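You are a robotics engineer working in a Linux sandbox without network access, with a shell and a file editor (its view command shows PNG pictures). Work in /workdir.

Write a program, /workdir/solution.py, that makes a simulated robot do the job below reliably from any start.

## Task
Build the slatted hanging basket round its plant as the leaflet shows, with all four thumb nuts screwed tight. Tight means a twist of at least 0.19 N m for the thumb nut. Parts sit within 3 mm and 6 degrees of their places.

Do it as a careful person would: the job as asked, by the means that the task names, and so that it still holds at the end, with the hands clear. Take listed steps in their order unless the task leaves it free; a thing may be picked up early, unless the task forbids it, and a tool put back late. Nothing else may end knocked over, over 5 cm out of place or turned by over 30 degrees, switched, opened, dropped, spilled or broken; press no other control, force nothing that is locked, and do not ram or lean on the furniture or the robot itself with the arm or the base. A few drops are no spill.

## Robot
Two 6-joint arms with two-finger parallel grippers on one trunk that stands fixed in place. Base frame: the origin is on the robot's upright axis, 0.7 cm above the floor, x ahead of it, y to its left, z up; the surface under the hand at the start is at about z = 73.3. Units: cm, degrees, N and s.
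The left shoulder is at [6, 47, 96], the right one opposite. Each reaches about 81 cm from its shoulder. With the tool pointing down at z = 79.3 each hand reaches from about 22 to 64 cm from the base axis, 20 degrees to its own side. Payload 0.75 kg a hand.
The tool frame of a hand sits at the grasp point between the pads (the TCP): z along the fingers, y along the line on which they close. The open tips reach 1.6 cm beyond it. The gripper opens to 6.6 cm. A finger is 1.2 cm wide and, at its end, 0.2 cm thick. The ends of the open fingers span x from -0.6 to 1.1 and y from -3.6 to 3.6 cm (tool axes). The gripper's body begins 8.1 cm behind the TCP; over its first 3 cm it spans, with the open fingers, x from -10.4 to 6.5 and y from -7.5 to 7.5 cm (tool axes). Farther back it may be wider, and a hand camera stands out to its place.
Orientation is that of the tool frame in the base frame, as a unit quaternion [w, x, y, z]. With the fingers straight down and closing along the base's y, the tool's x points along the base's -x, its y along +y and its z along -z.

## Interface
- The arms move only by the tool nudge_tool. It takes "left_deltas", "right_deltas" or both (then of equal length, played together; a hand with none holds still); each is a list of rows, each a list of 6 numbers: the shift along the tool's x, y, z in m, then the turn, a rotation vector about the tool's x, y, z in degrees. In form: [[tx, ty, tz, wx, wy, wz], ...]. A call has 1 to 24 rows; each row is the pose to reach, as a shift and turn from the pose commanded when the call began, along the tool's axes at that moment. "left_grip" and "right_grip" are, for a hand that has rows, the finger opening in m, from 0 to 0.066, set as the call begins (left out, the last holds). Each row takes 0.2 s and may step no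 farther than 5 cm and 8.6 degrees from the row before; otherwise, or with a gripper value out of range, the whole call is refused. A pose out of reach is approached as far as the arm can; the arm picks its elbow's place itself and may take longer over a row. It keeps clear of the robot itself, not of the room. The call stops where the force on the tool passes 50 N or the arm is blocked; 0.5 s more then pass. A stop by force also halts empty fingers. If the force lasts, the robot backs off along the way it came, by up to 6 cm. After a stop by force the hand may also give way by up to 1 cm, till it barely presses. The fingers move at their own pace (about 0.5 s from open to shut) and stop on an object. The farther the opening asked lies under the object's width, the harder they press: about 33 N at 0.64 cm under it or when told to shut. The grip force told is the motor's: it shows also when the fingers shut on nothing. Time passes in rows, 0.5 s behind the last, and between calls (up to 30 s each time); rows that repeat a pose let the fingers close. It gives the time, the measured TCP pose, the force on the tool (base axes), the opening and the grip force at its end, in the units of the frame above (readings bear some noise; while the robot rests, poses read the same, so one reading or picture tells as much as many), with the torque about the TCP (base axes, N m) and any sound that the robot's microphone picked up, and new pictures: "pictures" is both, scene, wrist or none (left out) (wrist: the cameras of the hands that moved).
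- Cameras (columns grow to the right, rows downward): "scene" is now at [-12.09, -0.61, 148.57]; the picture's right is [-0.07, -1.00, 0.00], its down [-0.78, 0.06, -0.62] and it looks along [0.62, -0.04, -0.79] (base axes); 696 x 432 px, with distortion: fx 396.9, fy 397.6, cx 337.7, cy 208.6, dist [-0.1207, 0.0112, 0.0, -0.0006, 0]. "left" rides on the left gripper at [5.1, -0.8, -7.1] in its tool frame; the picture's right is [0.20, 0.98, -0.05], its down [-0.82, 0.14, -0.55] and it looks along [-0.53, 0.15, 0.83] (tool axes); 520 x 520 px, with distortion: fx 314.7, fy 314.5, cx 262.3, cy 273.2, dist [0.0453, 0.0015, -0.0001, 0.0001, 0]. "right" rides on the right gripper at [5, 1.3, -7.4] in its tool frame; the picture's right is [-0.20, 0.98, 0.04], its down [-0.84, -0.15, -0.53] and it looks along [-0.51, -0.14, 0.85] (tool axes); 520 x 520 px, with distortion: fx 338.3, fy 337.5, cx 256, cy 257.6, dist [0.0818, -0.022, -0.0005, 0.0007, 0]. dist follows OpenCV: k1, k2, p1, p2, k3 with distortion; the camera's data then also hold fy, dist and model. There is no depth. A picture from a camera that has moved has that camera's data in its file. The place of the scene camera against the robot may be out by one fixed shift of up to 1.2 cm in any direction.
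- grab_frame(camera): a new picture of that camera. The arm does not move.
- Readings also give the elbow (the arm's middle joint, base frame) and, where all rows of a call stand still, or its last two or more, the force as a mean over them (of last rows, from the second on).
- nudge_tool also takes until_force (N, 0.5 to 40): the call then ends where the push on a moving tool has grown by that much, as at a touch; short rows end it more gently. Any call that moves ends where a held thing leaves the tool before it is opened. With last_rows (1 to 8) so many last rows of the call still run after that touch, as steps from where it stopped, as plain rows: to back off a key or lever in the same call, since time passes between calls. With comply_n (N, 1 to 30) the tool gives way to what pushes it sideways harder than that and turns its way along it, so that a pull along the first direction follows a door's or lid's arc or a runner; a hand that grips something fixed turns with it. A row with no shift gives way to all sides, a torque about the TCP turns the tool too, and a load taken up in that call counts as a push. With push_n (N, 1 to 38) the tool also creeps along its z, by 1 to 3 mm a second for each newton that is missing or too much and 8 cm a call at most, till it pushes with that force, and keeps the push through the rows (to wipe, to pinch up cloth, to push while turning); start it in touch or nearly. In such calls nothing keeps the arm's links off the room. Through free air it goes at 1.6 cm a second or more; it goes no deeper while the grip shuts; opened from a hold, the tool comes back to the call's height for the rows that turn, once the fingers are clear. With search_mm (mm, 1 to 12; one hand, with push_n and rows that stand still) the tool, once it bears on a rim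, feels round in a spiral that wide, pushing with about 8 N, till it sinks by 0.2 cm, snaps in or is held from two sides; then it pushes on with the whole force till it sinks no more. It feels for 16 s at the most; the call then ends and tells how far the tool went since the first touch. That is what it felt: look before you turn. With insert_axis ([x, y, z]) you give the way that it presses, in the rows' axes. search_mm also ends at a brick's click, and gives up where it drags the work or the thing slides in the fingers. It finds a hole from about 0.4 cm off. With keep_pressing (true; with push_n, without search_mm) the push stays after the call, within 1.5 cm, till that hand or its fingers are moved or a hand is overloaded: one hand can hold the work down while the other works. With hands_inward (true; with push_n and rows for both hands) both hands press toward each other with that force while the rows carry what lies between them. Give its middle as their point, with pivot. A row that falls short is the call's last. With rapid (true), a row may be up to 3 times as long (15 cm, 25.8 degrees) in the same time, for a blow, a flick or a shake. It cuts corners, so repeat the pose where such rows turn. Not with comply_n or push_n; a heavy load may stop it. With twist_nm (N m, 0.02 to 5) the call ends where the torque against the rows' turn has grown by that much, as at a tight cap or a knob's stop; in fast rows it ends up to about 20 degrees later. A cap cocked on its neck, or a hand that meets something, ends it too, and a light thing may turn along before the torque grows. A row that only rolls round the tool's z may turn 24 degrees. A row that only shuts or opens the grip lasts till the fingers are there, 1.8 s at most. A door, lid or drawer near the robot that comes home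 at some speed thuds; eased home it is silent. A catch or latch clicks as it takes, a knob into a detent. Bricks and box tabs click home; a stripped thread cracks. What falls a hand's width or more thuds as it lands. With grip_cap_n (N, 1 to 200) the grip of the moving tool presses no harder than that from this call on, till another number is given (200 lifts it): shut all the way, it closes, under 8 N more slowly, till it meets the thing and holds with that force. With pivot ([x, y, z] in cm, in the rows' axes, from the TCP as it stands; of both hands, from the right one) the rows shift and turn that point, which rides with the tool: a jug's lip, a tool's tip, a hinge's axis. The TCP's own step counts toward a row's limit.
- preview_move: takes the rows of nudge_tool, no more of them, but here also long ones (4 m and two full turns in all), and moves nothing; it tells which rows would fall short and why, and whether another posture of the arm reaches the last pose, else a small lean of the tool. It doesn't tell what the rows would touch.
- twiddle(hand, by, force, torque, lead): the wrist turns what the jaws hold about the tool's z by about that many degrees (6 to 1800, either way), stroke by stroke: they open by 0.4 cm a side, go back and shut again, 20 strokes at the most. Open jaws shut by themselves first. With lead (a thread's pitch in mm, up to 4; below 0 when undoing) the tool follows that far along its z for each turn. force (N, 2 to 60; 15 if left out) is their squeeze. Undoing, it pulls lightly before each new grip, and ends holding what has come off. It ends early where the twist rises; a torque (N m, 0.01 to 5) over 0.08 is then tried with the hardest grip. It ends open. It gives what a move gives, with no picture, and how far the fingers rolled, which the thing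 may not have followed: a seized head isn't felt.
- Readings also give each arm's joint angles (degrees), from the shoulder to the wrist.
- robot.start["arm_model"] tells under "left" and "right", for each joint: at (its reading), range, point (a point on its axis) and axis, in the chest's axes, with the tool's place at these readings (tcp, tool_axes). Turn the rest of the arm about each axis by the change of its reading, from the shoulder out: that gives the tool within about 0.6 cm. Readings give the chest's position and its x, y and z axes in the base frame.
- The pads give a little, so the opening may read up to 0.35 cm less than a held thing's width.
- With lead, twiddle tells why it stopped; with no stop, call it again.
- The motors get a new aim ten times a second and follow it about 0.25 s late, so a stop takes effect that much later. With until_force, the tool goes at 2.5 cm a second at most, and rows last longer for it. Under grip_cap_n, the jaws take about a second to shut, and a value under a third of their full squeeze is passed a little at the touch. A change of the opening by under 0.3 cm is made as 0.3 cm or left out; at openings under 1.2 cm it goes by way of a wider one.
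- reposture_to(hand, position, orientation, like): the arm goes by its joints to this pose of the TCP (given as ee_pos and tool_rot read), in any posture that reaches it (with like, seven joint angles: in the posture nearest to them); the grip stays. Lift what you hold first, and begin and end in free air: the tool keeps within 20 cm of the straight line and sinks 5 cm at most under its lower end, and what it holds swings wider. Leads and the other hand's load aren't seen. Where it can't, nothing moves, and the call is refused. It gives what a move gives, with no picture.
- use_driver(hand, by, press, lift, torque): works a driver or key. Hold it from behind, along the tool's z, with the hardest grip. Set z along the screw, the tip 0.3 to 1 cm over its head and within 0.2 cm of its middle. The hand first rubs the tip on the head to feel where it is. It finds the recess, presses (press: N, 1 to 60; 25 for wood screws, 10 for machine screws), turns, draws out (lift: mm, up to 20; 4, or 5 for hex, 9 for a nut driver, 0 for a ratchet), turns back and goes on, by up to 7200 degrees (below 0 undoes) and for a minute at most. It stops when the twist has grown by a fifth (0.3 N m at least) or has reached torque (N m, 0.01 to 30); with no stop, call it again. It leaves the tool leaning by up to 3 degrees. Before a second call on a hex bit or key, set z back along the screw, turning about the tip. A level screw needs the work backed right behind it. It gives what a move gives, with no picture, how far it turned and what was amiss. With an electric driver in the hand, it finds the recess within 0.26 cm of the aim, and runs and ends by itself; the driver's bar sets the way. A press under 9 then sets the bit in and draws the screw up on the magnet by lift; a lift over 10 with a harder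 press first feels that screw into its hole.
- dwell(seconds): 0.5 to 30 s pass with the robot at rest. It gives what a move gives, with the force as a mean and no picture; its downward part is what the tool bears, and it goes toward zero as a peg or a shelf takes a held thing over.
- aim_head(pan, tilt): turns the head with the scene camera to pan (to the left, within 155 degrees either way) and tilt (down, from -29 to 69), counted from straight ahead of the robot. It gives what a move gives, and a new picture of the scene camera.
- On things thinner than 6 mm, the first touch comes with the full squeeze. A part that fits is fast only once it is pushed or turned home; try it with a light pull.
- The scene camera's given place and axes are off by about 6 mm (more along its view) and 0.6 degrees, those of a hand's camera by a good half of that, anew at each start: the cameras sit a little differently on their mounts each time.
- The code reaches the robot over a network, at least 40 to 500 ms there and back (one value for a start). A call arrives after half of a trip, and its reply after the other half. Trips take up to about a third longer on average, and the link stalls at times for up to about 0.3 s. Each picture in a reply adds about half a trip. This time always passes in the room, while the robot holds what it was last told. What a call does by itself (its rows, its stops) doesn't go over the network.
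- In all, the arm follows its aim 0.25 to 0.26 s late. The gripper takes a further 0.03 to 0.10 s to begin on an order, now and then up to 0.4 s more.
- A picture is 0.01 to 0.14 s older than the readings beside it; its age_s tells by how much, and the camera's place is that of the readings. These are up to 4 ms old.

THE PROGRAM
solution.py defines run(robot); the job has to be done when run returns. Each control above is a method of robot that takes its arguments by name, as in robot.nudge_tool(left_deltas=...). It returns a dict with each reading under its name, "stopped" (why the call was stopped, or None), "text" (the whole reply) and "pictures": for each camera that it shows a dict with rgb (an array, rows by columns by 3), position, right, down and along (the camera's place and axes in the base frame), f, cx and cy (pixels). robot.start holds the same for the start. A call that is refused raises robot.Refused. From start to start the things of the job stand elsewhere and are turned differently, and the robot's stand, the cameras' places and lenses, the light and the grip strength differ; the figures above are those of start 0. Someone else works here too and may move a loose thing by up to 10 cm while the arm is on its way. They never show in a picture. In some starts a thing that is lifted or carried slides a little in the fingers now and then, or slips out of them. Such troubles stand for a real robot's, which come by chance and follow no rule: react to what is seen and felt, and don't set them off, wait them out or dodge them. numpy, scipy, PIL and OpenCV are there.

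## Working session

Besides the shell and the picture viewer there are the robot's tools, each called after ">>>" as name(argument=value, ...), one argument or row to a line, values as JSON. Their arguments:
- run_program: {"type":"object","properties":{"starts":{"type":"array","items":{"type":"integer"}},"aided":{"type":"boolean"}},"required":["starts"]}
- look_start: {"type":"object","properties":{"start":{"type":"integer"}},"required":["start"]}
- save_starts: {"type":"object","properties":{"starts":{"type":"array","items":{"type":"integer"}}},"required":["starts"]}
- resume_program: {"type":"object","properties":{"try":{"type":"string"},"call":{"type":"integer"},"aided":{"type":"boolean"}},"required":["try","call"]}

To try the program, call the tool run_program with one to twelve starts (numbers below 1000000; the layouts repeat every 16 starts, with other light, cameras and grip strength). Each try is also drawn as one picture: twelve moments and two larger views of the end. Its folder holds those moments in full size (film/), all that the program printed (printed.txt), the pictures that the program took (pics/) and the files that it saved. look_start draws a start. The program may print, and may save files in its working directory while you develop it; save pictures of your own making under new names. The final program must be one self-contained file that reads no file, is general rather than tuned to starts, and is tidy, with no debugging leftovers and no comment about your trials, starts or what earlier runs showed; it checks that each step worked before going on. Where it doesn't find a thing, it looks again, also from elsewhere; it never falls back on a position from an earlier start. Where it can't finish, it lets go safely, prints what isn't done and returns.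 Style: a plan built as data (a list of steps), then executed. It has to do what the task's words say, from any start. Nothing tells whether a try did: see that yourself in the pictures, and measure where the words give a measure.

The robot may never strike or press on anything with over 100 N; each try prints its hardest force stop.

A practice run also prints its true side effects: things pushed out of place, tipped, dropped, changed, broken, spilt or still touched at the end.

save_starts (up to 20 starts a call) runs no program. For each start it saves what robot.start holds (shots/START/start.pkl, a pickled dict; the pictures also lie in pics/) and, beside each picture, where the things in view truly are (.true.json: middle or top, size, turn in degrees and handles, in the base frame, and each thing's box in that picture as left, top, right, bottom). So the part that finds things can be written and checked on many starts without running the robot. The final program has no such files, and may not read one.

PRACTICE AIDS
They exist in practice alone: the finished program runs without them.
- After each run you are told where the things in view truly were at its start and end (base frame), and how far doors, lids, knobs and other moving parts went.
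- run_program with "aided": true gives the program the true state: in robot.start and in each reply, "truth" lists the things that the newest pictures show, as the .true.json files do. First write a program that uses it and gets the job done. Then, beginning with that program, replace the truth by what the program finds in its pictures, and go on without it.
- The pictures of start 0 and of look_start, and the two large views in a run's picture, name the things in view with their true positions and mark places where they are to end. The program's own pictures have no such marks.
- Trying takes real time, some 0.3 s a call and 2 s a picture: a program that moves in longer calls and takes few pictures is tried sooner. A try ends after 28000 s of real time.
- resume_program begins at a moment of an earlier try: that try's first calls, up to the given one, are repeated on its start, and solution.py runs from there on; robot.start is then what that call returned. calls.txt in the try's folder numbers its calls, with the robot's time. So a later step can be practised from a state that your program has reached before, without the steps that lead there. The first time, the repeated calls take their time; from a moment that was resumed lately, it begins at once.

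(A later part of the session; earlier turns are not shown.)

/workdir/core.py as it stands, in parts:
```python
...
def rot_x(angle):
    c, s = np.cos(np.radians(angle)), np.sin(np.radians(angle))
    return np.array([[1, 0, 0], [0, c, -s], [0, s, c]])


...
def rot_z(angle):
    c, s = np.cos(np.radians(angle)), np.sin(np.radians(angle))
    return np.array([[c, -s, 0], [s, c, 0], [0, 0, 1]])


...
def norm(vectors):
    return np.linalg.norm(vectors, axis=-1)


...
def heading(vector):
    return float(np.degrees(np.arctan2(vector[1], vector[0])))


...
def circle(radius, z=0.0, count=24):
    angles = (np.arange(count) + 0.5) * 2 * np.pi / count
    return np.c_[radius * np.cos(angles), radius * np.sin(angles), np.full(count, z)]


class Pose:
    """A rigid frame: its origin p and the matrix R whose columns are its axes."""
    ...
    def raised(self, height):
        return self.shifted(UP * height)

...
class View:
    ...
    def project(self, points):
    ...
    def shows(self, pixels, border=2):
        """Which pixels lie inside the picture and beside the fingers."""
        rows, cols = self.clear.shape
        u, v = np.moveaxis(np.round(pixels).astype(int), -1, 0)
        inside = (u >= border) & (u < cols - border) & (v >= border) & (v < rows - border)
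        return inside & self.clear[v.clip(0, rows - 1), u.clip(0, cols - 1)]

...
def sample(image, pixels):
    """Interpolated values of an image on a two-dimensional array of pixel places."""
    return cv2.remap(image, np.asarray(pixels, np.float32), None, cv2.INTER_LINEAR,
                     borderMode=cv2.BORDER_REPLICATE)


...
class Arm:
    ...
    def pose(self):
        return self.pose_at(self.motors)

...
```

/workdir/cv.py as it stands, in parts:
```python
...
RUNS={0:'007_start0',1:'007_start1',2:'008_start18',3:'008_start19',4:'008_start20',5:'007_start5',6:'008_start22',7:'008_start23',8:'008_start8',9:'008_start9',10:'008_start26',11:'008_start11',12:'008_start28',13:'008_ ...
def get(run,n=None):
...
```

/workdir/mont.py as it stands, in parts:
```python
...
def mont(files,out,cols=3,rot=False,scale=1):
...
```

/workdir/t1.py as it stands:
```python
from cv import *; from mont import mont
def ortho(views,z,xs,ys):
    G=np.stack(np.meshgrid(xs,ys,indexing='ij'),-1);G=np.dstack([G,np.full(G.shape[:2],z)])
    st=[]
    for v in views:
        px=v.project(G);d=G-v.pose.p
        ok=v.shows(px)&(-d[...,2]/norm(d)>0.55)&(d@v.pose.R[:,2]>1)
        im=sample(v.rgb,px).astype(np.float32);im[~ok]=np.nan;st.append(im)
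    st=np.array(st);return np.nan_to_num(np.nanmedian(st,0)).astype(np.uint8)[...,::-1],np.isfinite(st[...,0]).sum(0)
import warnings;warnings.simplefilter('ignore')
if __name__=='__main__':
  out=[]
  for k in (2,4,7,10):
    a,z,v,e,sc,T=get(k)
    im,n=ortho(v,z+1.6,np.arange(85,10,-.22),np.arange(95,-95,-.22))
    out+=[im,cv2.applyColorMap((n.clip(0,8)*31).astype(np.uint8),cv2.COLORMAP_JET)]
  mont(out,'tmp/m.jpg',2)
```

View /workdir/tmp/m.jpg

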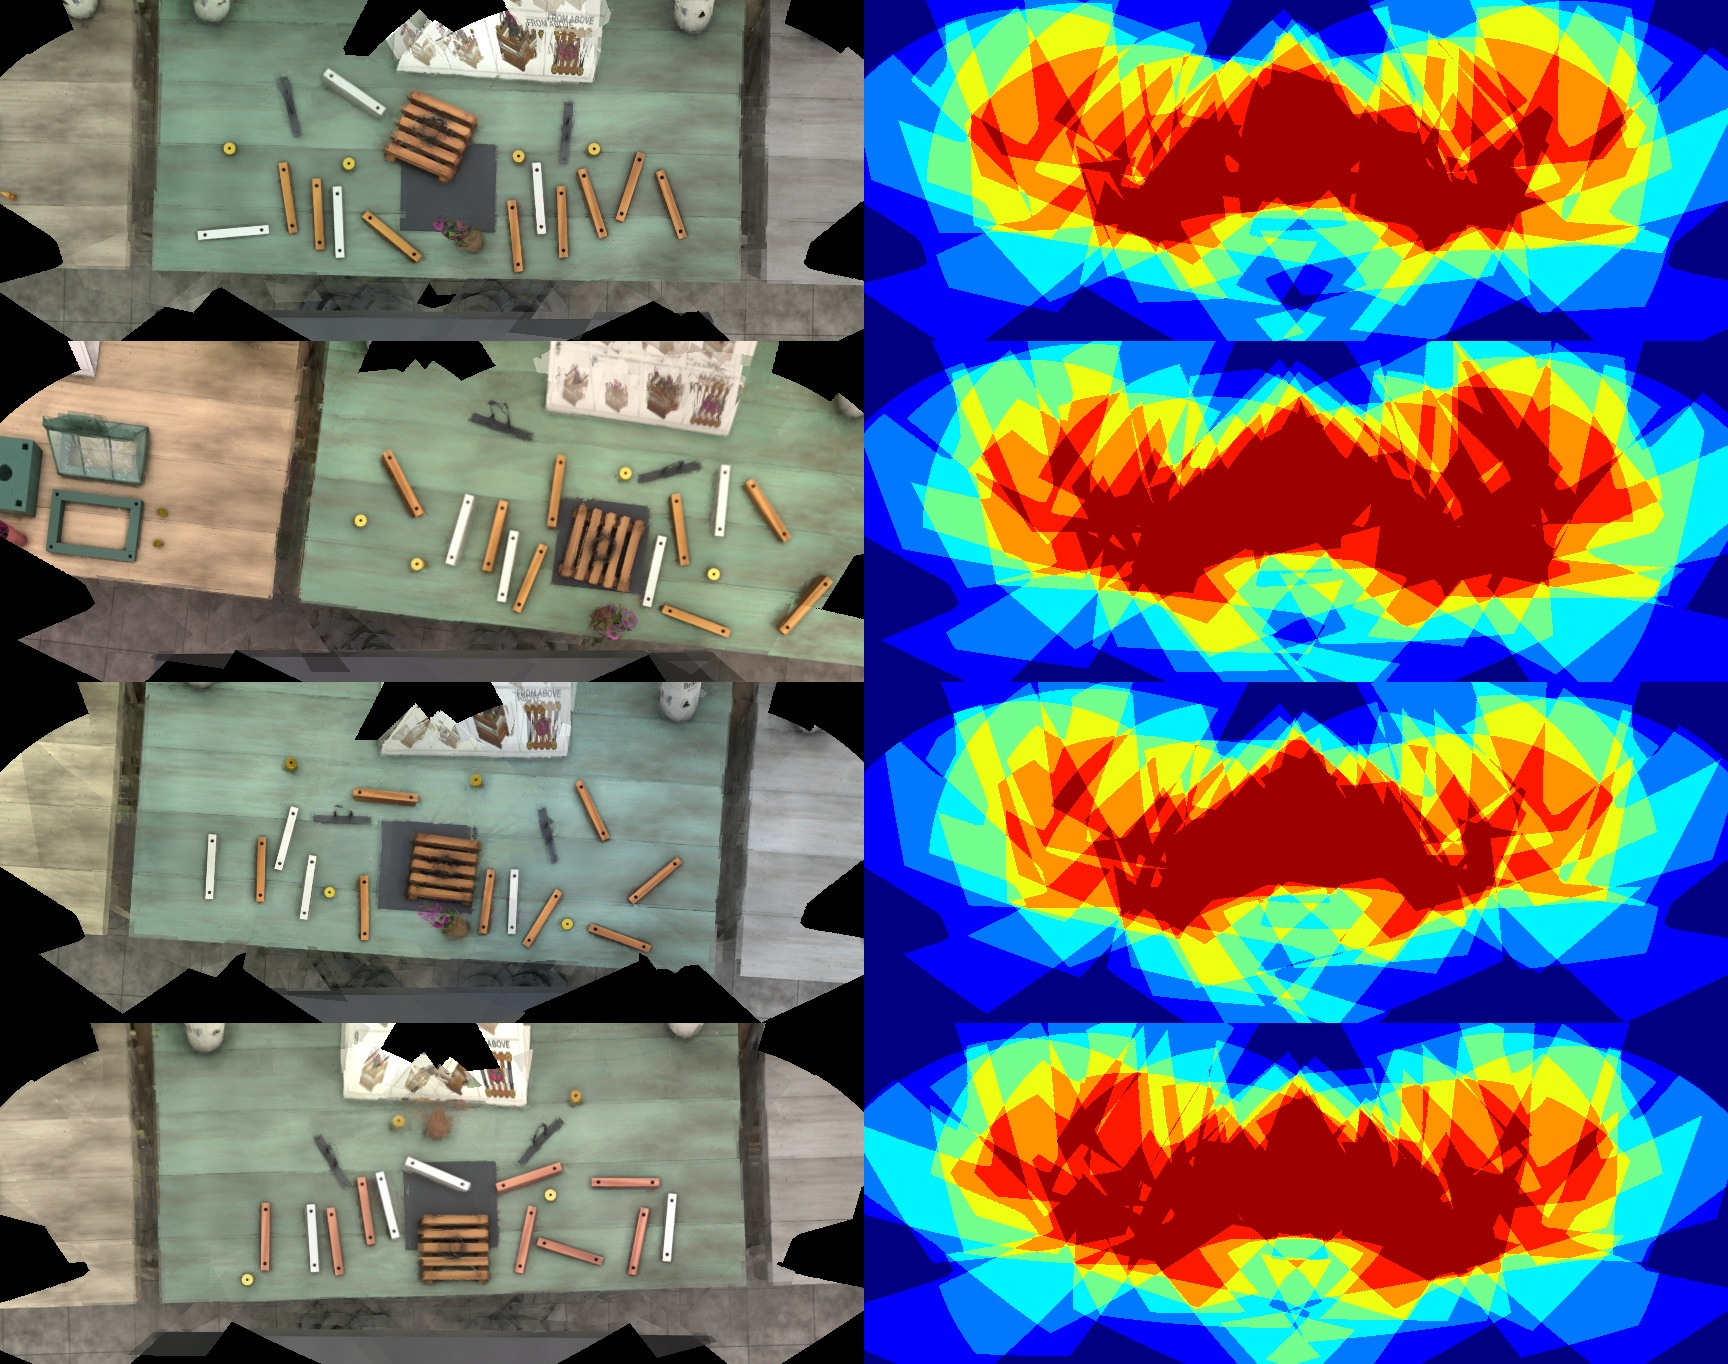

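```bash
cd /workdir && cat > t2.py <<'EOF'
from cv import *; from mont import mont
import warnings;warnings.simplefilter('ignore')
def rect(views,P,w,h,px=0.03,s=1,steep=0.55,near=99):
    G=np.stack(np.meshgrid(np.arange(-w,w,px),np.arange(h,-h,-px)),-1);G=P(np.dstack([G,0*G[...,0]])*s)
    st=[]
    for v in views:
        p=v.project(G);d=G-v.pose.p
        ok=v.shows(p)&(np.abs(d@P.R[:,2])/norm(d)>steep)&(d@v.pose.R[:,2]>1)&(norm(d)<near)
        if ok.any(): im=sample(v.rgb,p).astype(np.float32);im[~ok]=np.nan;st.append(im)
    im=np.ascontiguousarray(np.nan_to_num(np.nanmedian(st,0)).astype(np.uint8)[...,::-1])
    for k in range(-int(w),int(w)+1):
        for j in range(-int(h),int(h)+1): cv2.circle(im,(int(round((k+w)/px)),int(round((h-j)/px))),1 if k and j else 2,(255,0,0) if k%5 or j%5 else (0,0,255),-1)
    return im
if __name__=='__main__':
    a,z,v,e,sc,T=get(5);s=14.8/15
    F=Pose([*T[0]['centre'][:2],z+T[0]['foot_top_z'][0]-73.3],rot_z(T[0]['yaw']));print(T[0])
    out=[rect(e[:12],F.raised(h*s),9,9,s=s) for h in (1.4,2.8,4,4.6,5.2,13.7)]
    mont(out,'tmp/m.jpg',3)
    mont([x.rgb[...,::-1] for x in e],'tmp/m2.jpg',5,True,.75)
EOF
python3 t2.py
```

```text
{'name': 'slatted basket floor', 'centre': [40.8, -22.9, 80.3], 'size': [14.8, 14.8, 13.5], 'yaw': -87.0, 'tilt': 0, 'foot_top_z': [73.5, 87.0]}
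```

View /workdir/tmp/m.jpg

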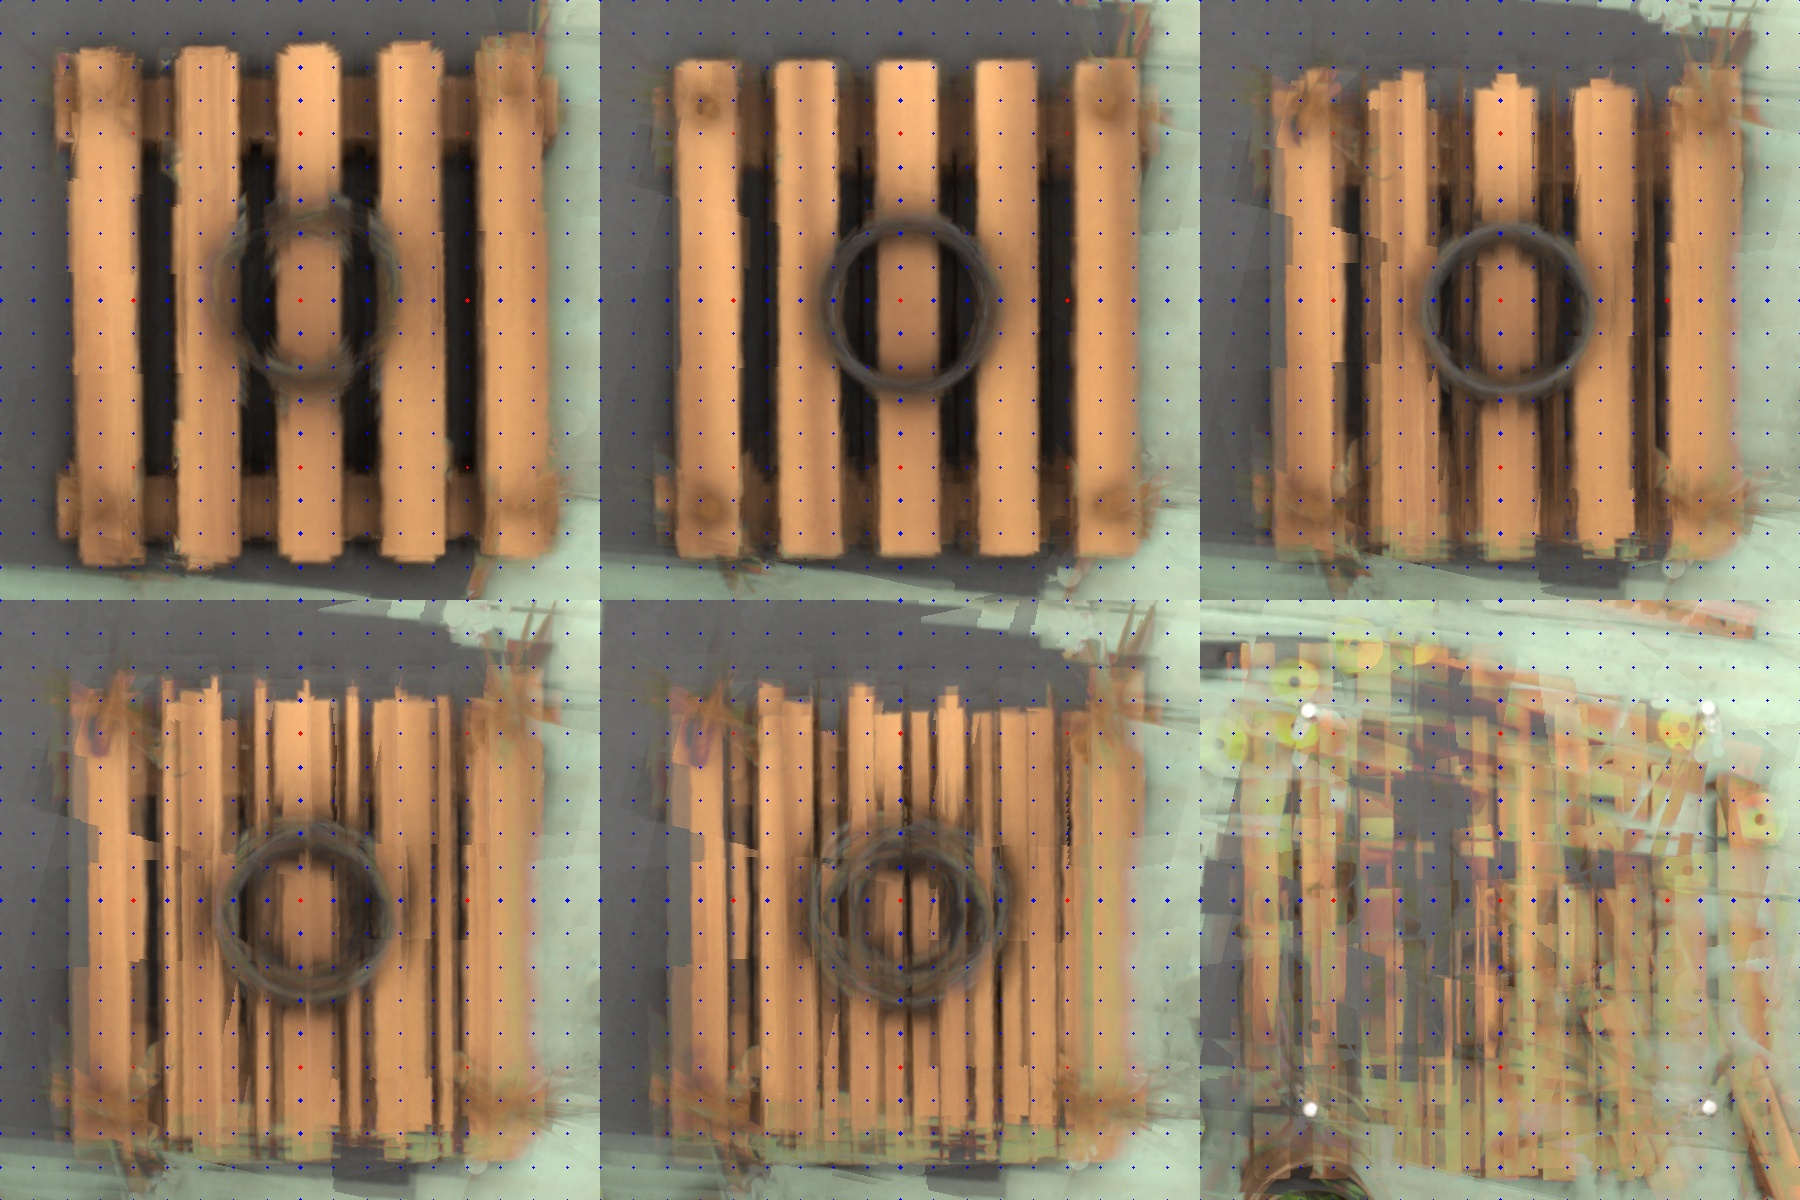

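View /workdir/tmp/m2.jpg

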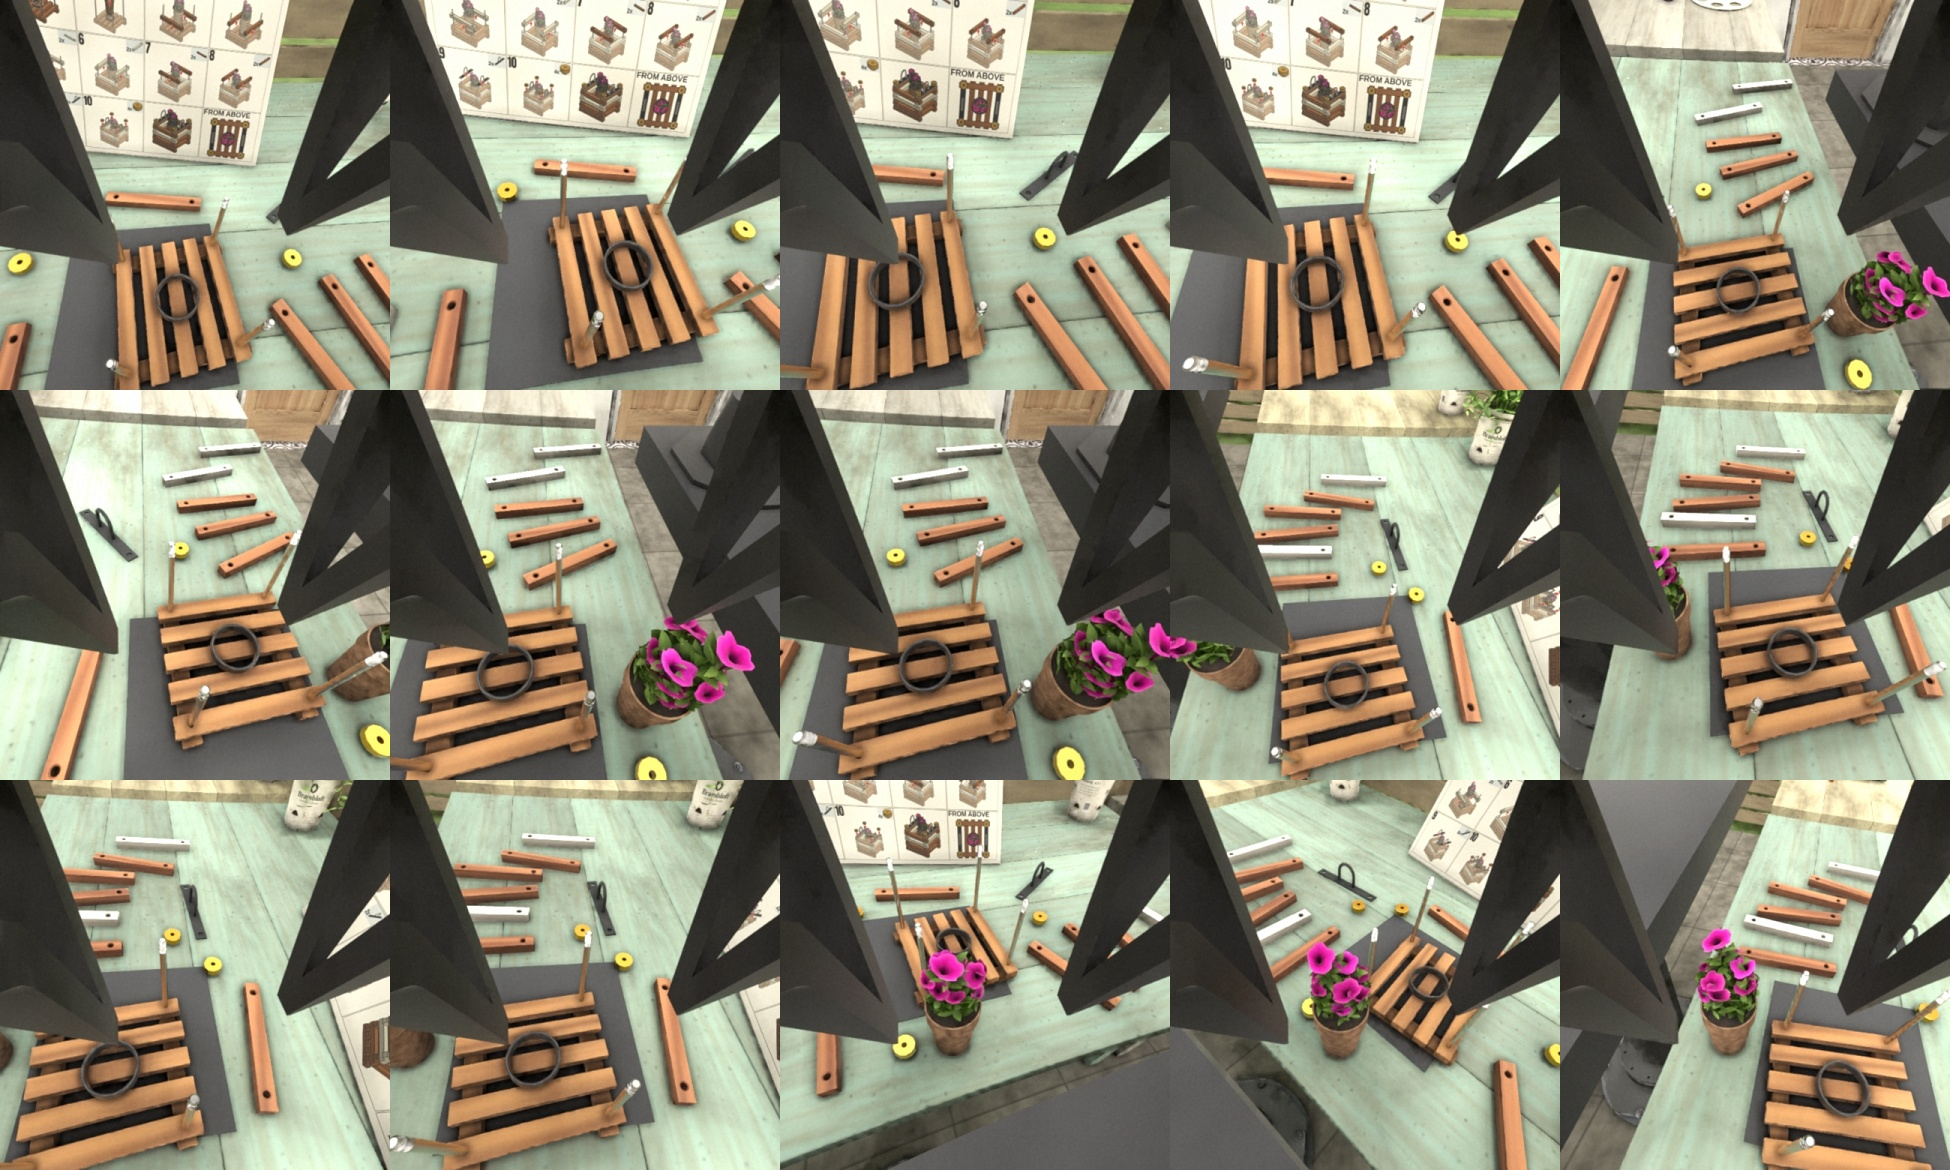

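```bash
cd /workdir && cat > t3.py <<'EOF'
from t2 import *
out=[]
for k in (5,1):
    a,z,v,e,sc,T=get(k);s=T[2]['size'][0]/15;zt=min(x['foot_top_z'][0] for x in T[2:])
    b=np.array(T[0]['centre'])
    S=sorted(T[2:14],key=lambda t:norm(t['centre']-b))[:3]
    for t in S:
        F=Pose([*t['centre'][:2],z+t['foot_top_z'][1]-zt],rot_z(t['yaw']))
        out.append(rect(e+v,F,9,2,px=.02,s=s,steep=.75))
    for t in T[14:15]:
      for h in (.25,4.6):
        F=Pose([*t['centre'][:2],z+h*s],rot_z(t['yaw']))
        out.append(rect(e+v,F,9,2,px=.02,s=s,steep=.6))
      F=Pose([*t['centre'][:2],z+3*s],rot_z(t['yaw'])@rot_x(90))
      out.append(rect(e+v,F,9,2,px=.02,s=s,steep=.3))
mont(out,'tmp/m.jpg',2)
a,z,v,e,sc,T=get(5);s=T[2]['size'][0]/15
out=[]
for w in e[12:15]:
    c=np.array([*T[1]['centre'][:2],z+9*s])+[-.25,-.25,0]
    F=Pose(c,rot_z(heading(c-w.pose.p)-90)@rot_x(90));out.append(rect([w],F,6,12,px=.03,s=s,steep=0));print(c-w.pose.p)
mont(out,'tmp/m2.jpg',3)
EOF
python3 t3.py
```

```text
[ 12.14  -3.95 -21.55]
[  9.23   8.42 -21.84]
[ -2.94  12.3  -21.74]
```

View /workdir/tmp/m.jpg

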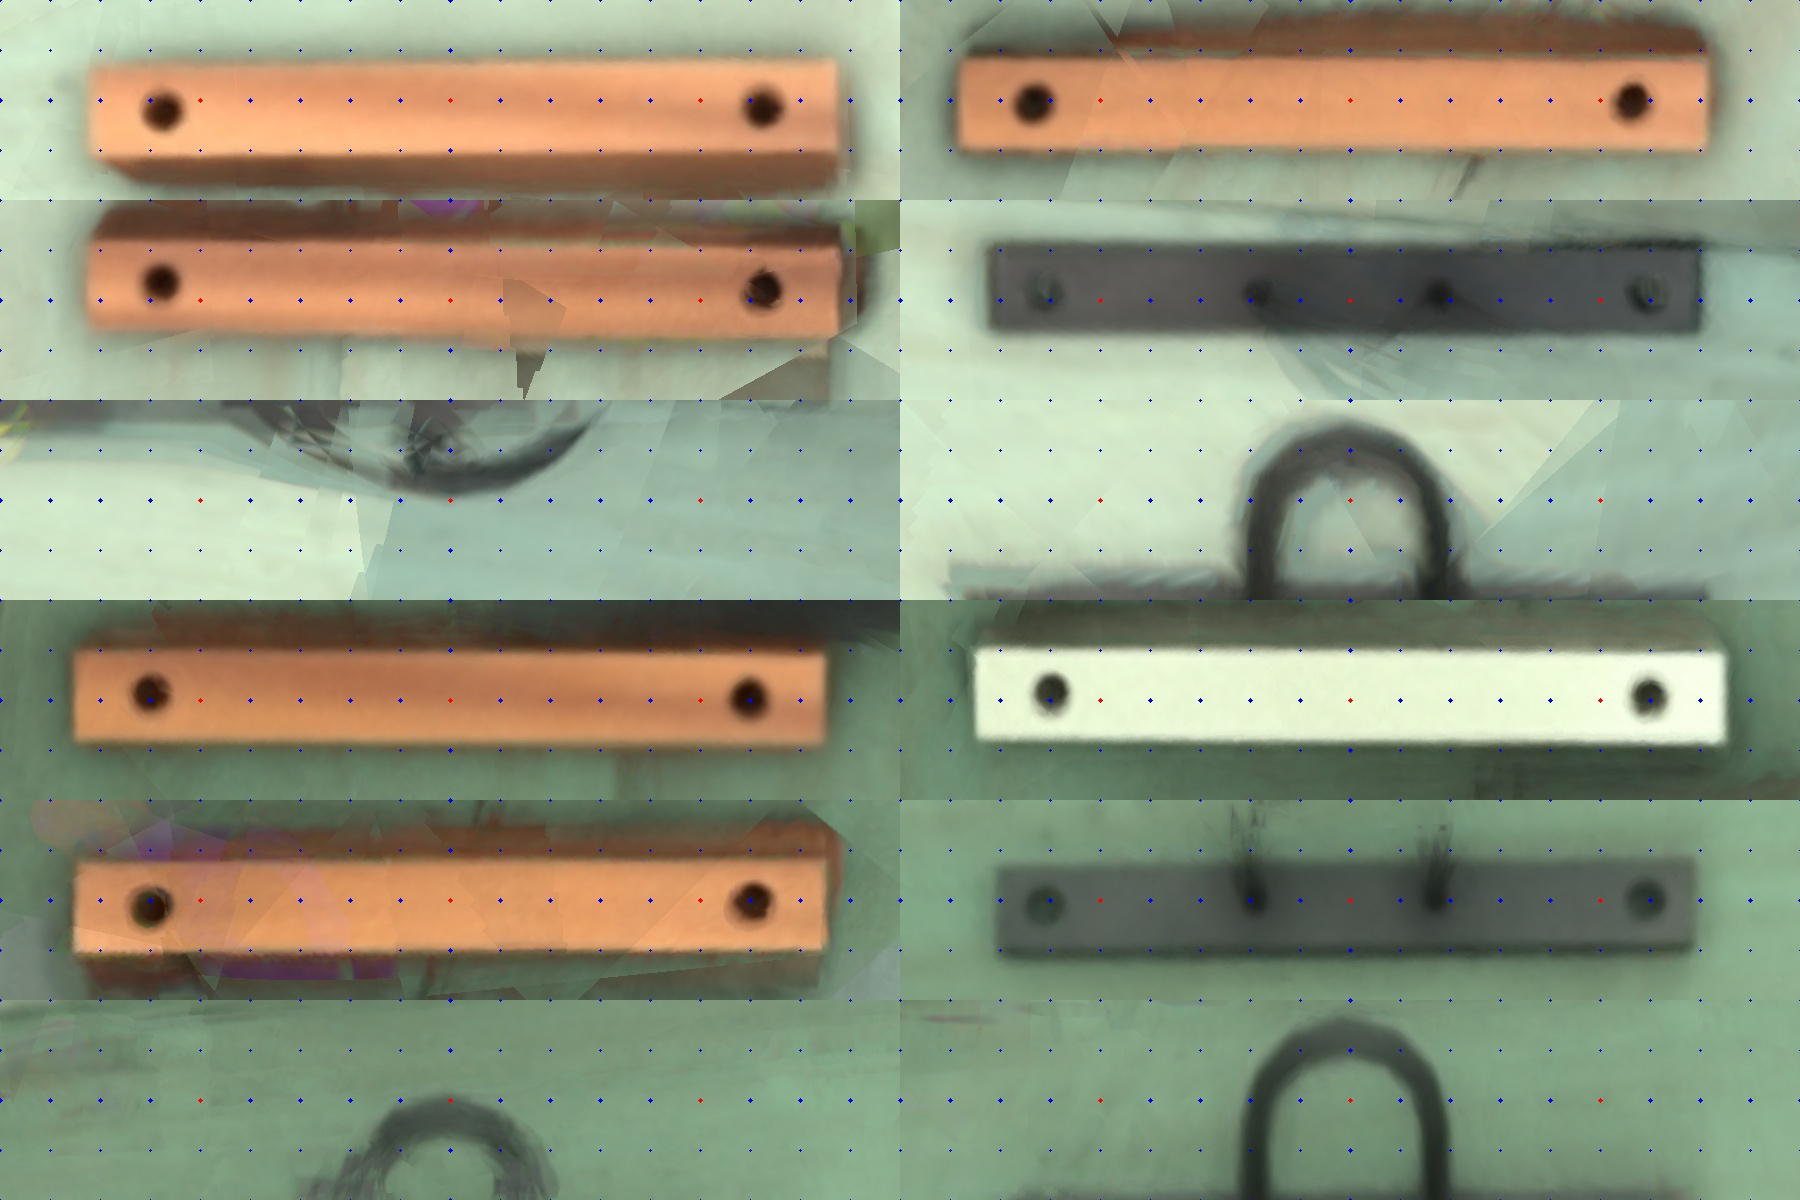

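View /workdir/tmp/m2.jpg

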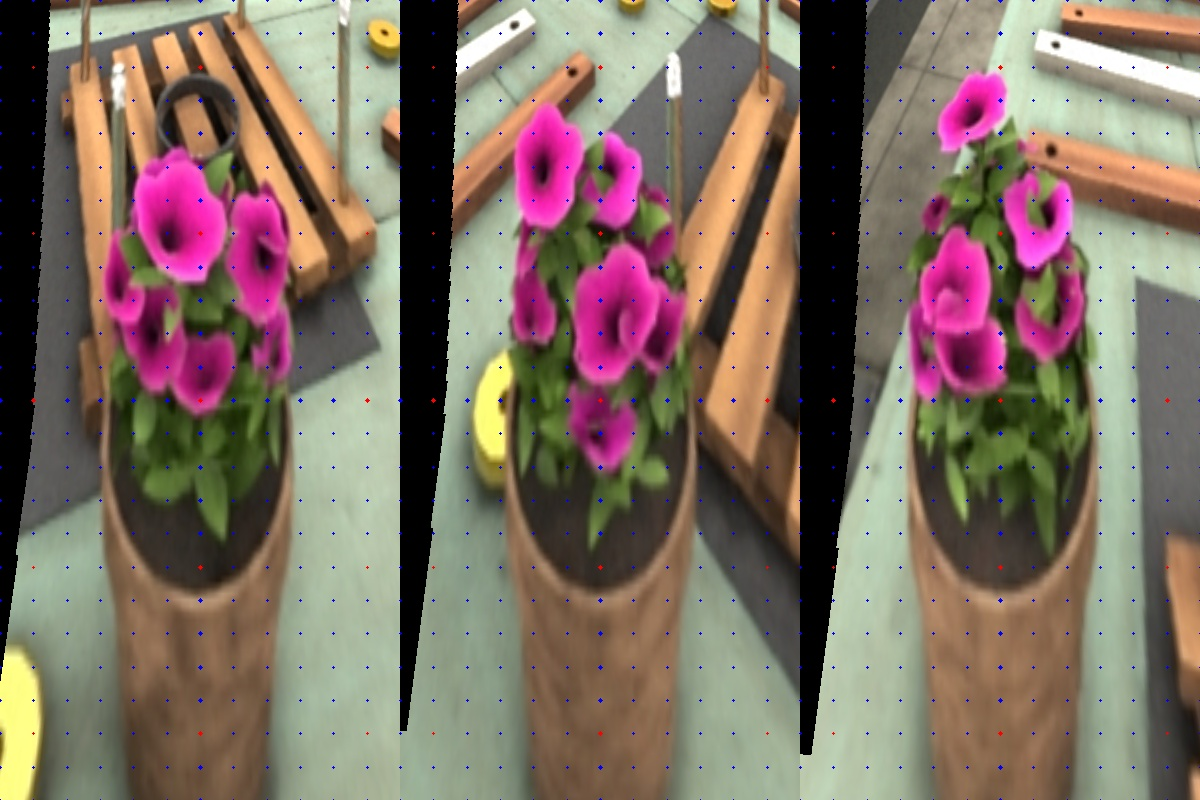

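```bash
cd /workdir && cat > t4.py <<'EOF'
from t1 import *
out=[]
for k in RUNS:
    a,z,v,e,sc,T=get(k);s=T[2]['size'][0]/15
    tint={}
    G=np.stack(np.meshgrid(np.arange(30,62.),np.arange(-45,45.),[z],indexing='ij'),-1)[:,:,0]
    for side in a:
        c=np.vstack([sample(w.rgb,w.project(G))[w.shows(w.project(G))] for w in v if w.side==side]).astype(float)
        g=c[:,1]-c[:,0];tint[side]=np.median(c[g>.5*np.percentile(g,90)],0)
    for w in v: w.rgb=(w.rgb/tint[w.side]*100).astype(np.float32)
    def col(P):
        o=[]
        for w in v:
            p=w.project(P[None]);d=P-w.pose.p;o.append(sample(w.rgb,p)[0][w.shows(p)[0]&(-d[:,2]/norm(d)>.55)])
        c=np.median(np.vstack(o),0);return np.array([c[1]/100,c[0]/c[1],c[2]/c[1]])
    r={}
    for t in T:
        h={'br':1.6,'wh':1.6,'ha':.3,'sl':2.8,'po':1}[t['name'][:2]]
        P=Pose([*t['centre'][:2],z+h*s],rot_z(t['yaw']))(np.array([[3,3,0],[-3,-3,0],[3,-3,0]] if h==2.8 else [[0,0,0]] if h==1 else [[4,0,0],[-4,0,0]])*s)
        r.setdefault(t['name'][:2],[]).append(col(P))
    print(k,tint['left'],tint['right'],*[f'{n}{np.median(x,0)}' for n,x in r.items()])
    im,n=ortho(v,z+1.2,np.arange(85,10,-.3),np.arange(85,-95,-.3));cv2.putText(im:=im.copy(),str(k),(5,20),0,.7,(0,0,255),2);out.append(im)
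mont(out,'tmp/m.jpg',3)
EOF
python3 t4.py
```

```text
0 [168. 198. 186.] [150. 185. 169.] sl[0.71 1.59 0.79] po[0.31 1.84 1.01] br[0.85 1.68 0.74] wh[1.29 1.18 1.07] ha[0.54 1.14 1.15]
1 [138. 161. 146.] [119. 147. 118.] sl[0.92 1.64 0.74] po[0.48 1.46 0.84] br[0.92 1.72 0.82] wh[1.71 1.18 1.11] ha[0.64 1.11 1.14]
2 [122. 145. 126.] [131. 149. 131.] sl[0.85 1.65 0.81] po[0.54 1.39 0.81] br[0.97 1.6  0.69] wh[1.64 1.12 1.09] ha[0.6  1.12 1.16]
3 [153. 174. 144.] [141. 150. 131.] sl[0.93 1.56 0.75] po[0.58 1.37 0.77] br[0.86 1.68 0.79] wh[1.38 1.15 1.1 ] ha[0.58 1.12 1.09]
4 [140. 161. 136.] [146. 165. 134.] sl[0.87 1.57 0.82] po[0.34 1.72 1.06] br[0.96 1.62 0.7 ] wh[1.54 1.13 1.16] ha[0.44 1.16 1.2 ]
5 [146. 171. 154.] [198. 217. 188.] sl[0.77 1.5  0.76] po[0.24 1.75 1.06] br[0.73 1.59 0.81] wh[1.21 1.11 1.09] ha[0.43 1.1  1.11]
6 [163. 196. 175.] [161. 186. 156.] sl[0.71 1.68 0.8 ] po[0.45 1.48 0.8 ] br[0.76 1.63 0.88] wh[1.3  1.16 1.1 ] ha[0.46 1.13 1.14]
7 [141. 163. 143.] [132. 156. 150.] sl[0.67 1.65 0.72] po[0.51 1.45 0.76] br[0.86 1.71 0.69] wh[1.48 1.15 1.05] ha[0.55 1.11 1.14]
8 [160. 187. 149.] [163. 190. 162.] sl[0.8  1.52 0.68] po[0.55 1.35 0.89] br[0.95 1.52 0.82] wh[1.31 1.16 1.2 ] ha[0.51 1.14 1.17]
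9 [182. 203. 149.] [187. 203. 152.] sl[0.83 1.47 0.8 ] po[0.48 1.52 0.9 ] br[0.86 1.54 0.74] wh[1.24 1.1  1.27] ha[0.49 1.17 1.17]
10 [141. 156. 136.] [147. 160. 141.] sl[0.93 1.49 0.75] po[0.63 1.5  0.89] br[0.96 1.62 0.94] wh[1.59 1.09 1.13] ha[0.54 1.1  1.14]
11 [136. 147. 129.] [130. 146. 125.] sl[0.79 1.48 0.8 ] po[0.52 1.56 0.8 ] br[0.88 1.71 0.79] wh[1.55 1.09 1.1 ] ha[0.61 1.05 1.05]
12 [162. 180. 139.] [160. 178. 138.] sl[0.77 1.69 0.98] po[0.48 1.4  0.7 ] br[0.89 1.53 0.7 ] wh[1.26 1.12 1.18] ha[0.45 1.12 1.14]
13 [143. 170. 150.] [138. 155. 144.] sl[0.91 1.77 0.79] po[0.47 1.52 0.82] br[1.05 1.62 0.79] wh[1.48 1.19 1.13] ha[0.54 1.11 1.12]
14 [169. 185. 160.] [143. 155. 143.] sl[0.96 1.59 0.89] po[0.48 1.6  0.86] br[nan nan nan] wh[1.41 1.12 1.14] ha[0.56 1.13 1.13]
```

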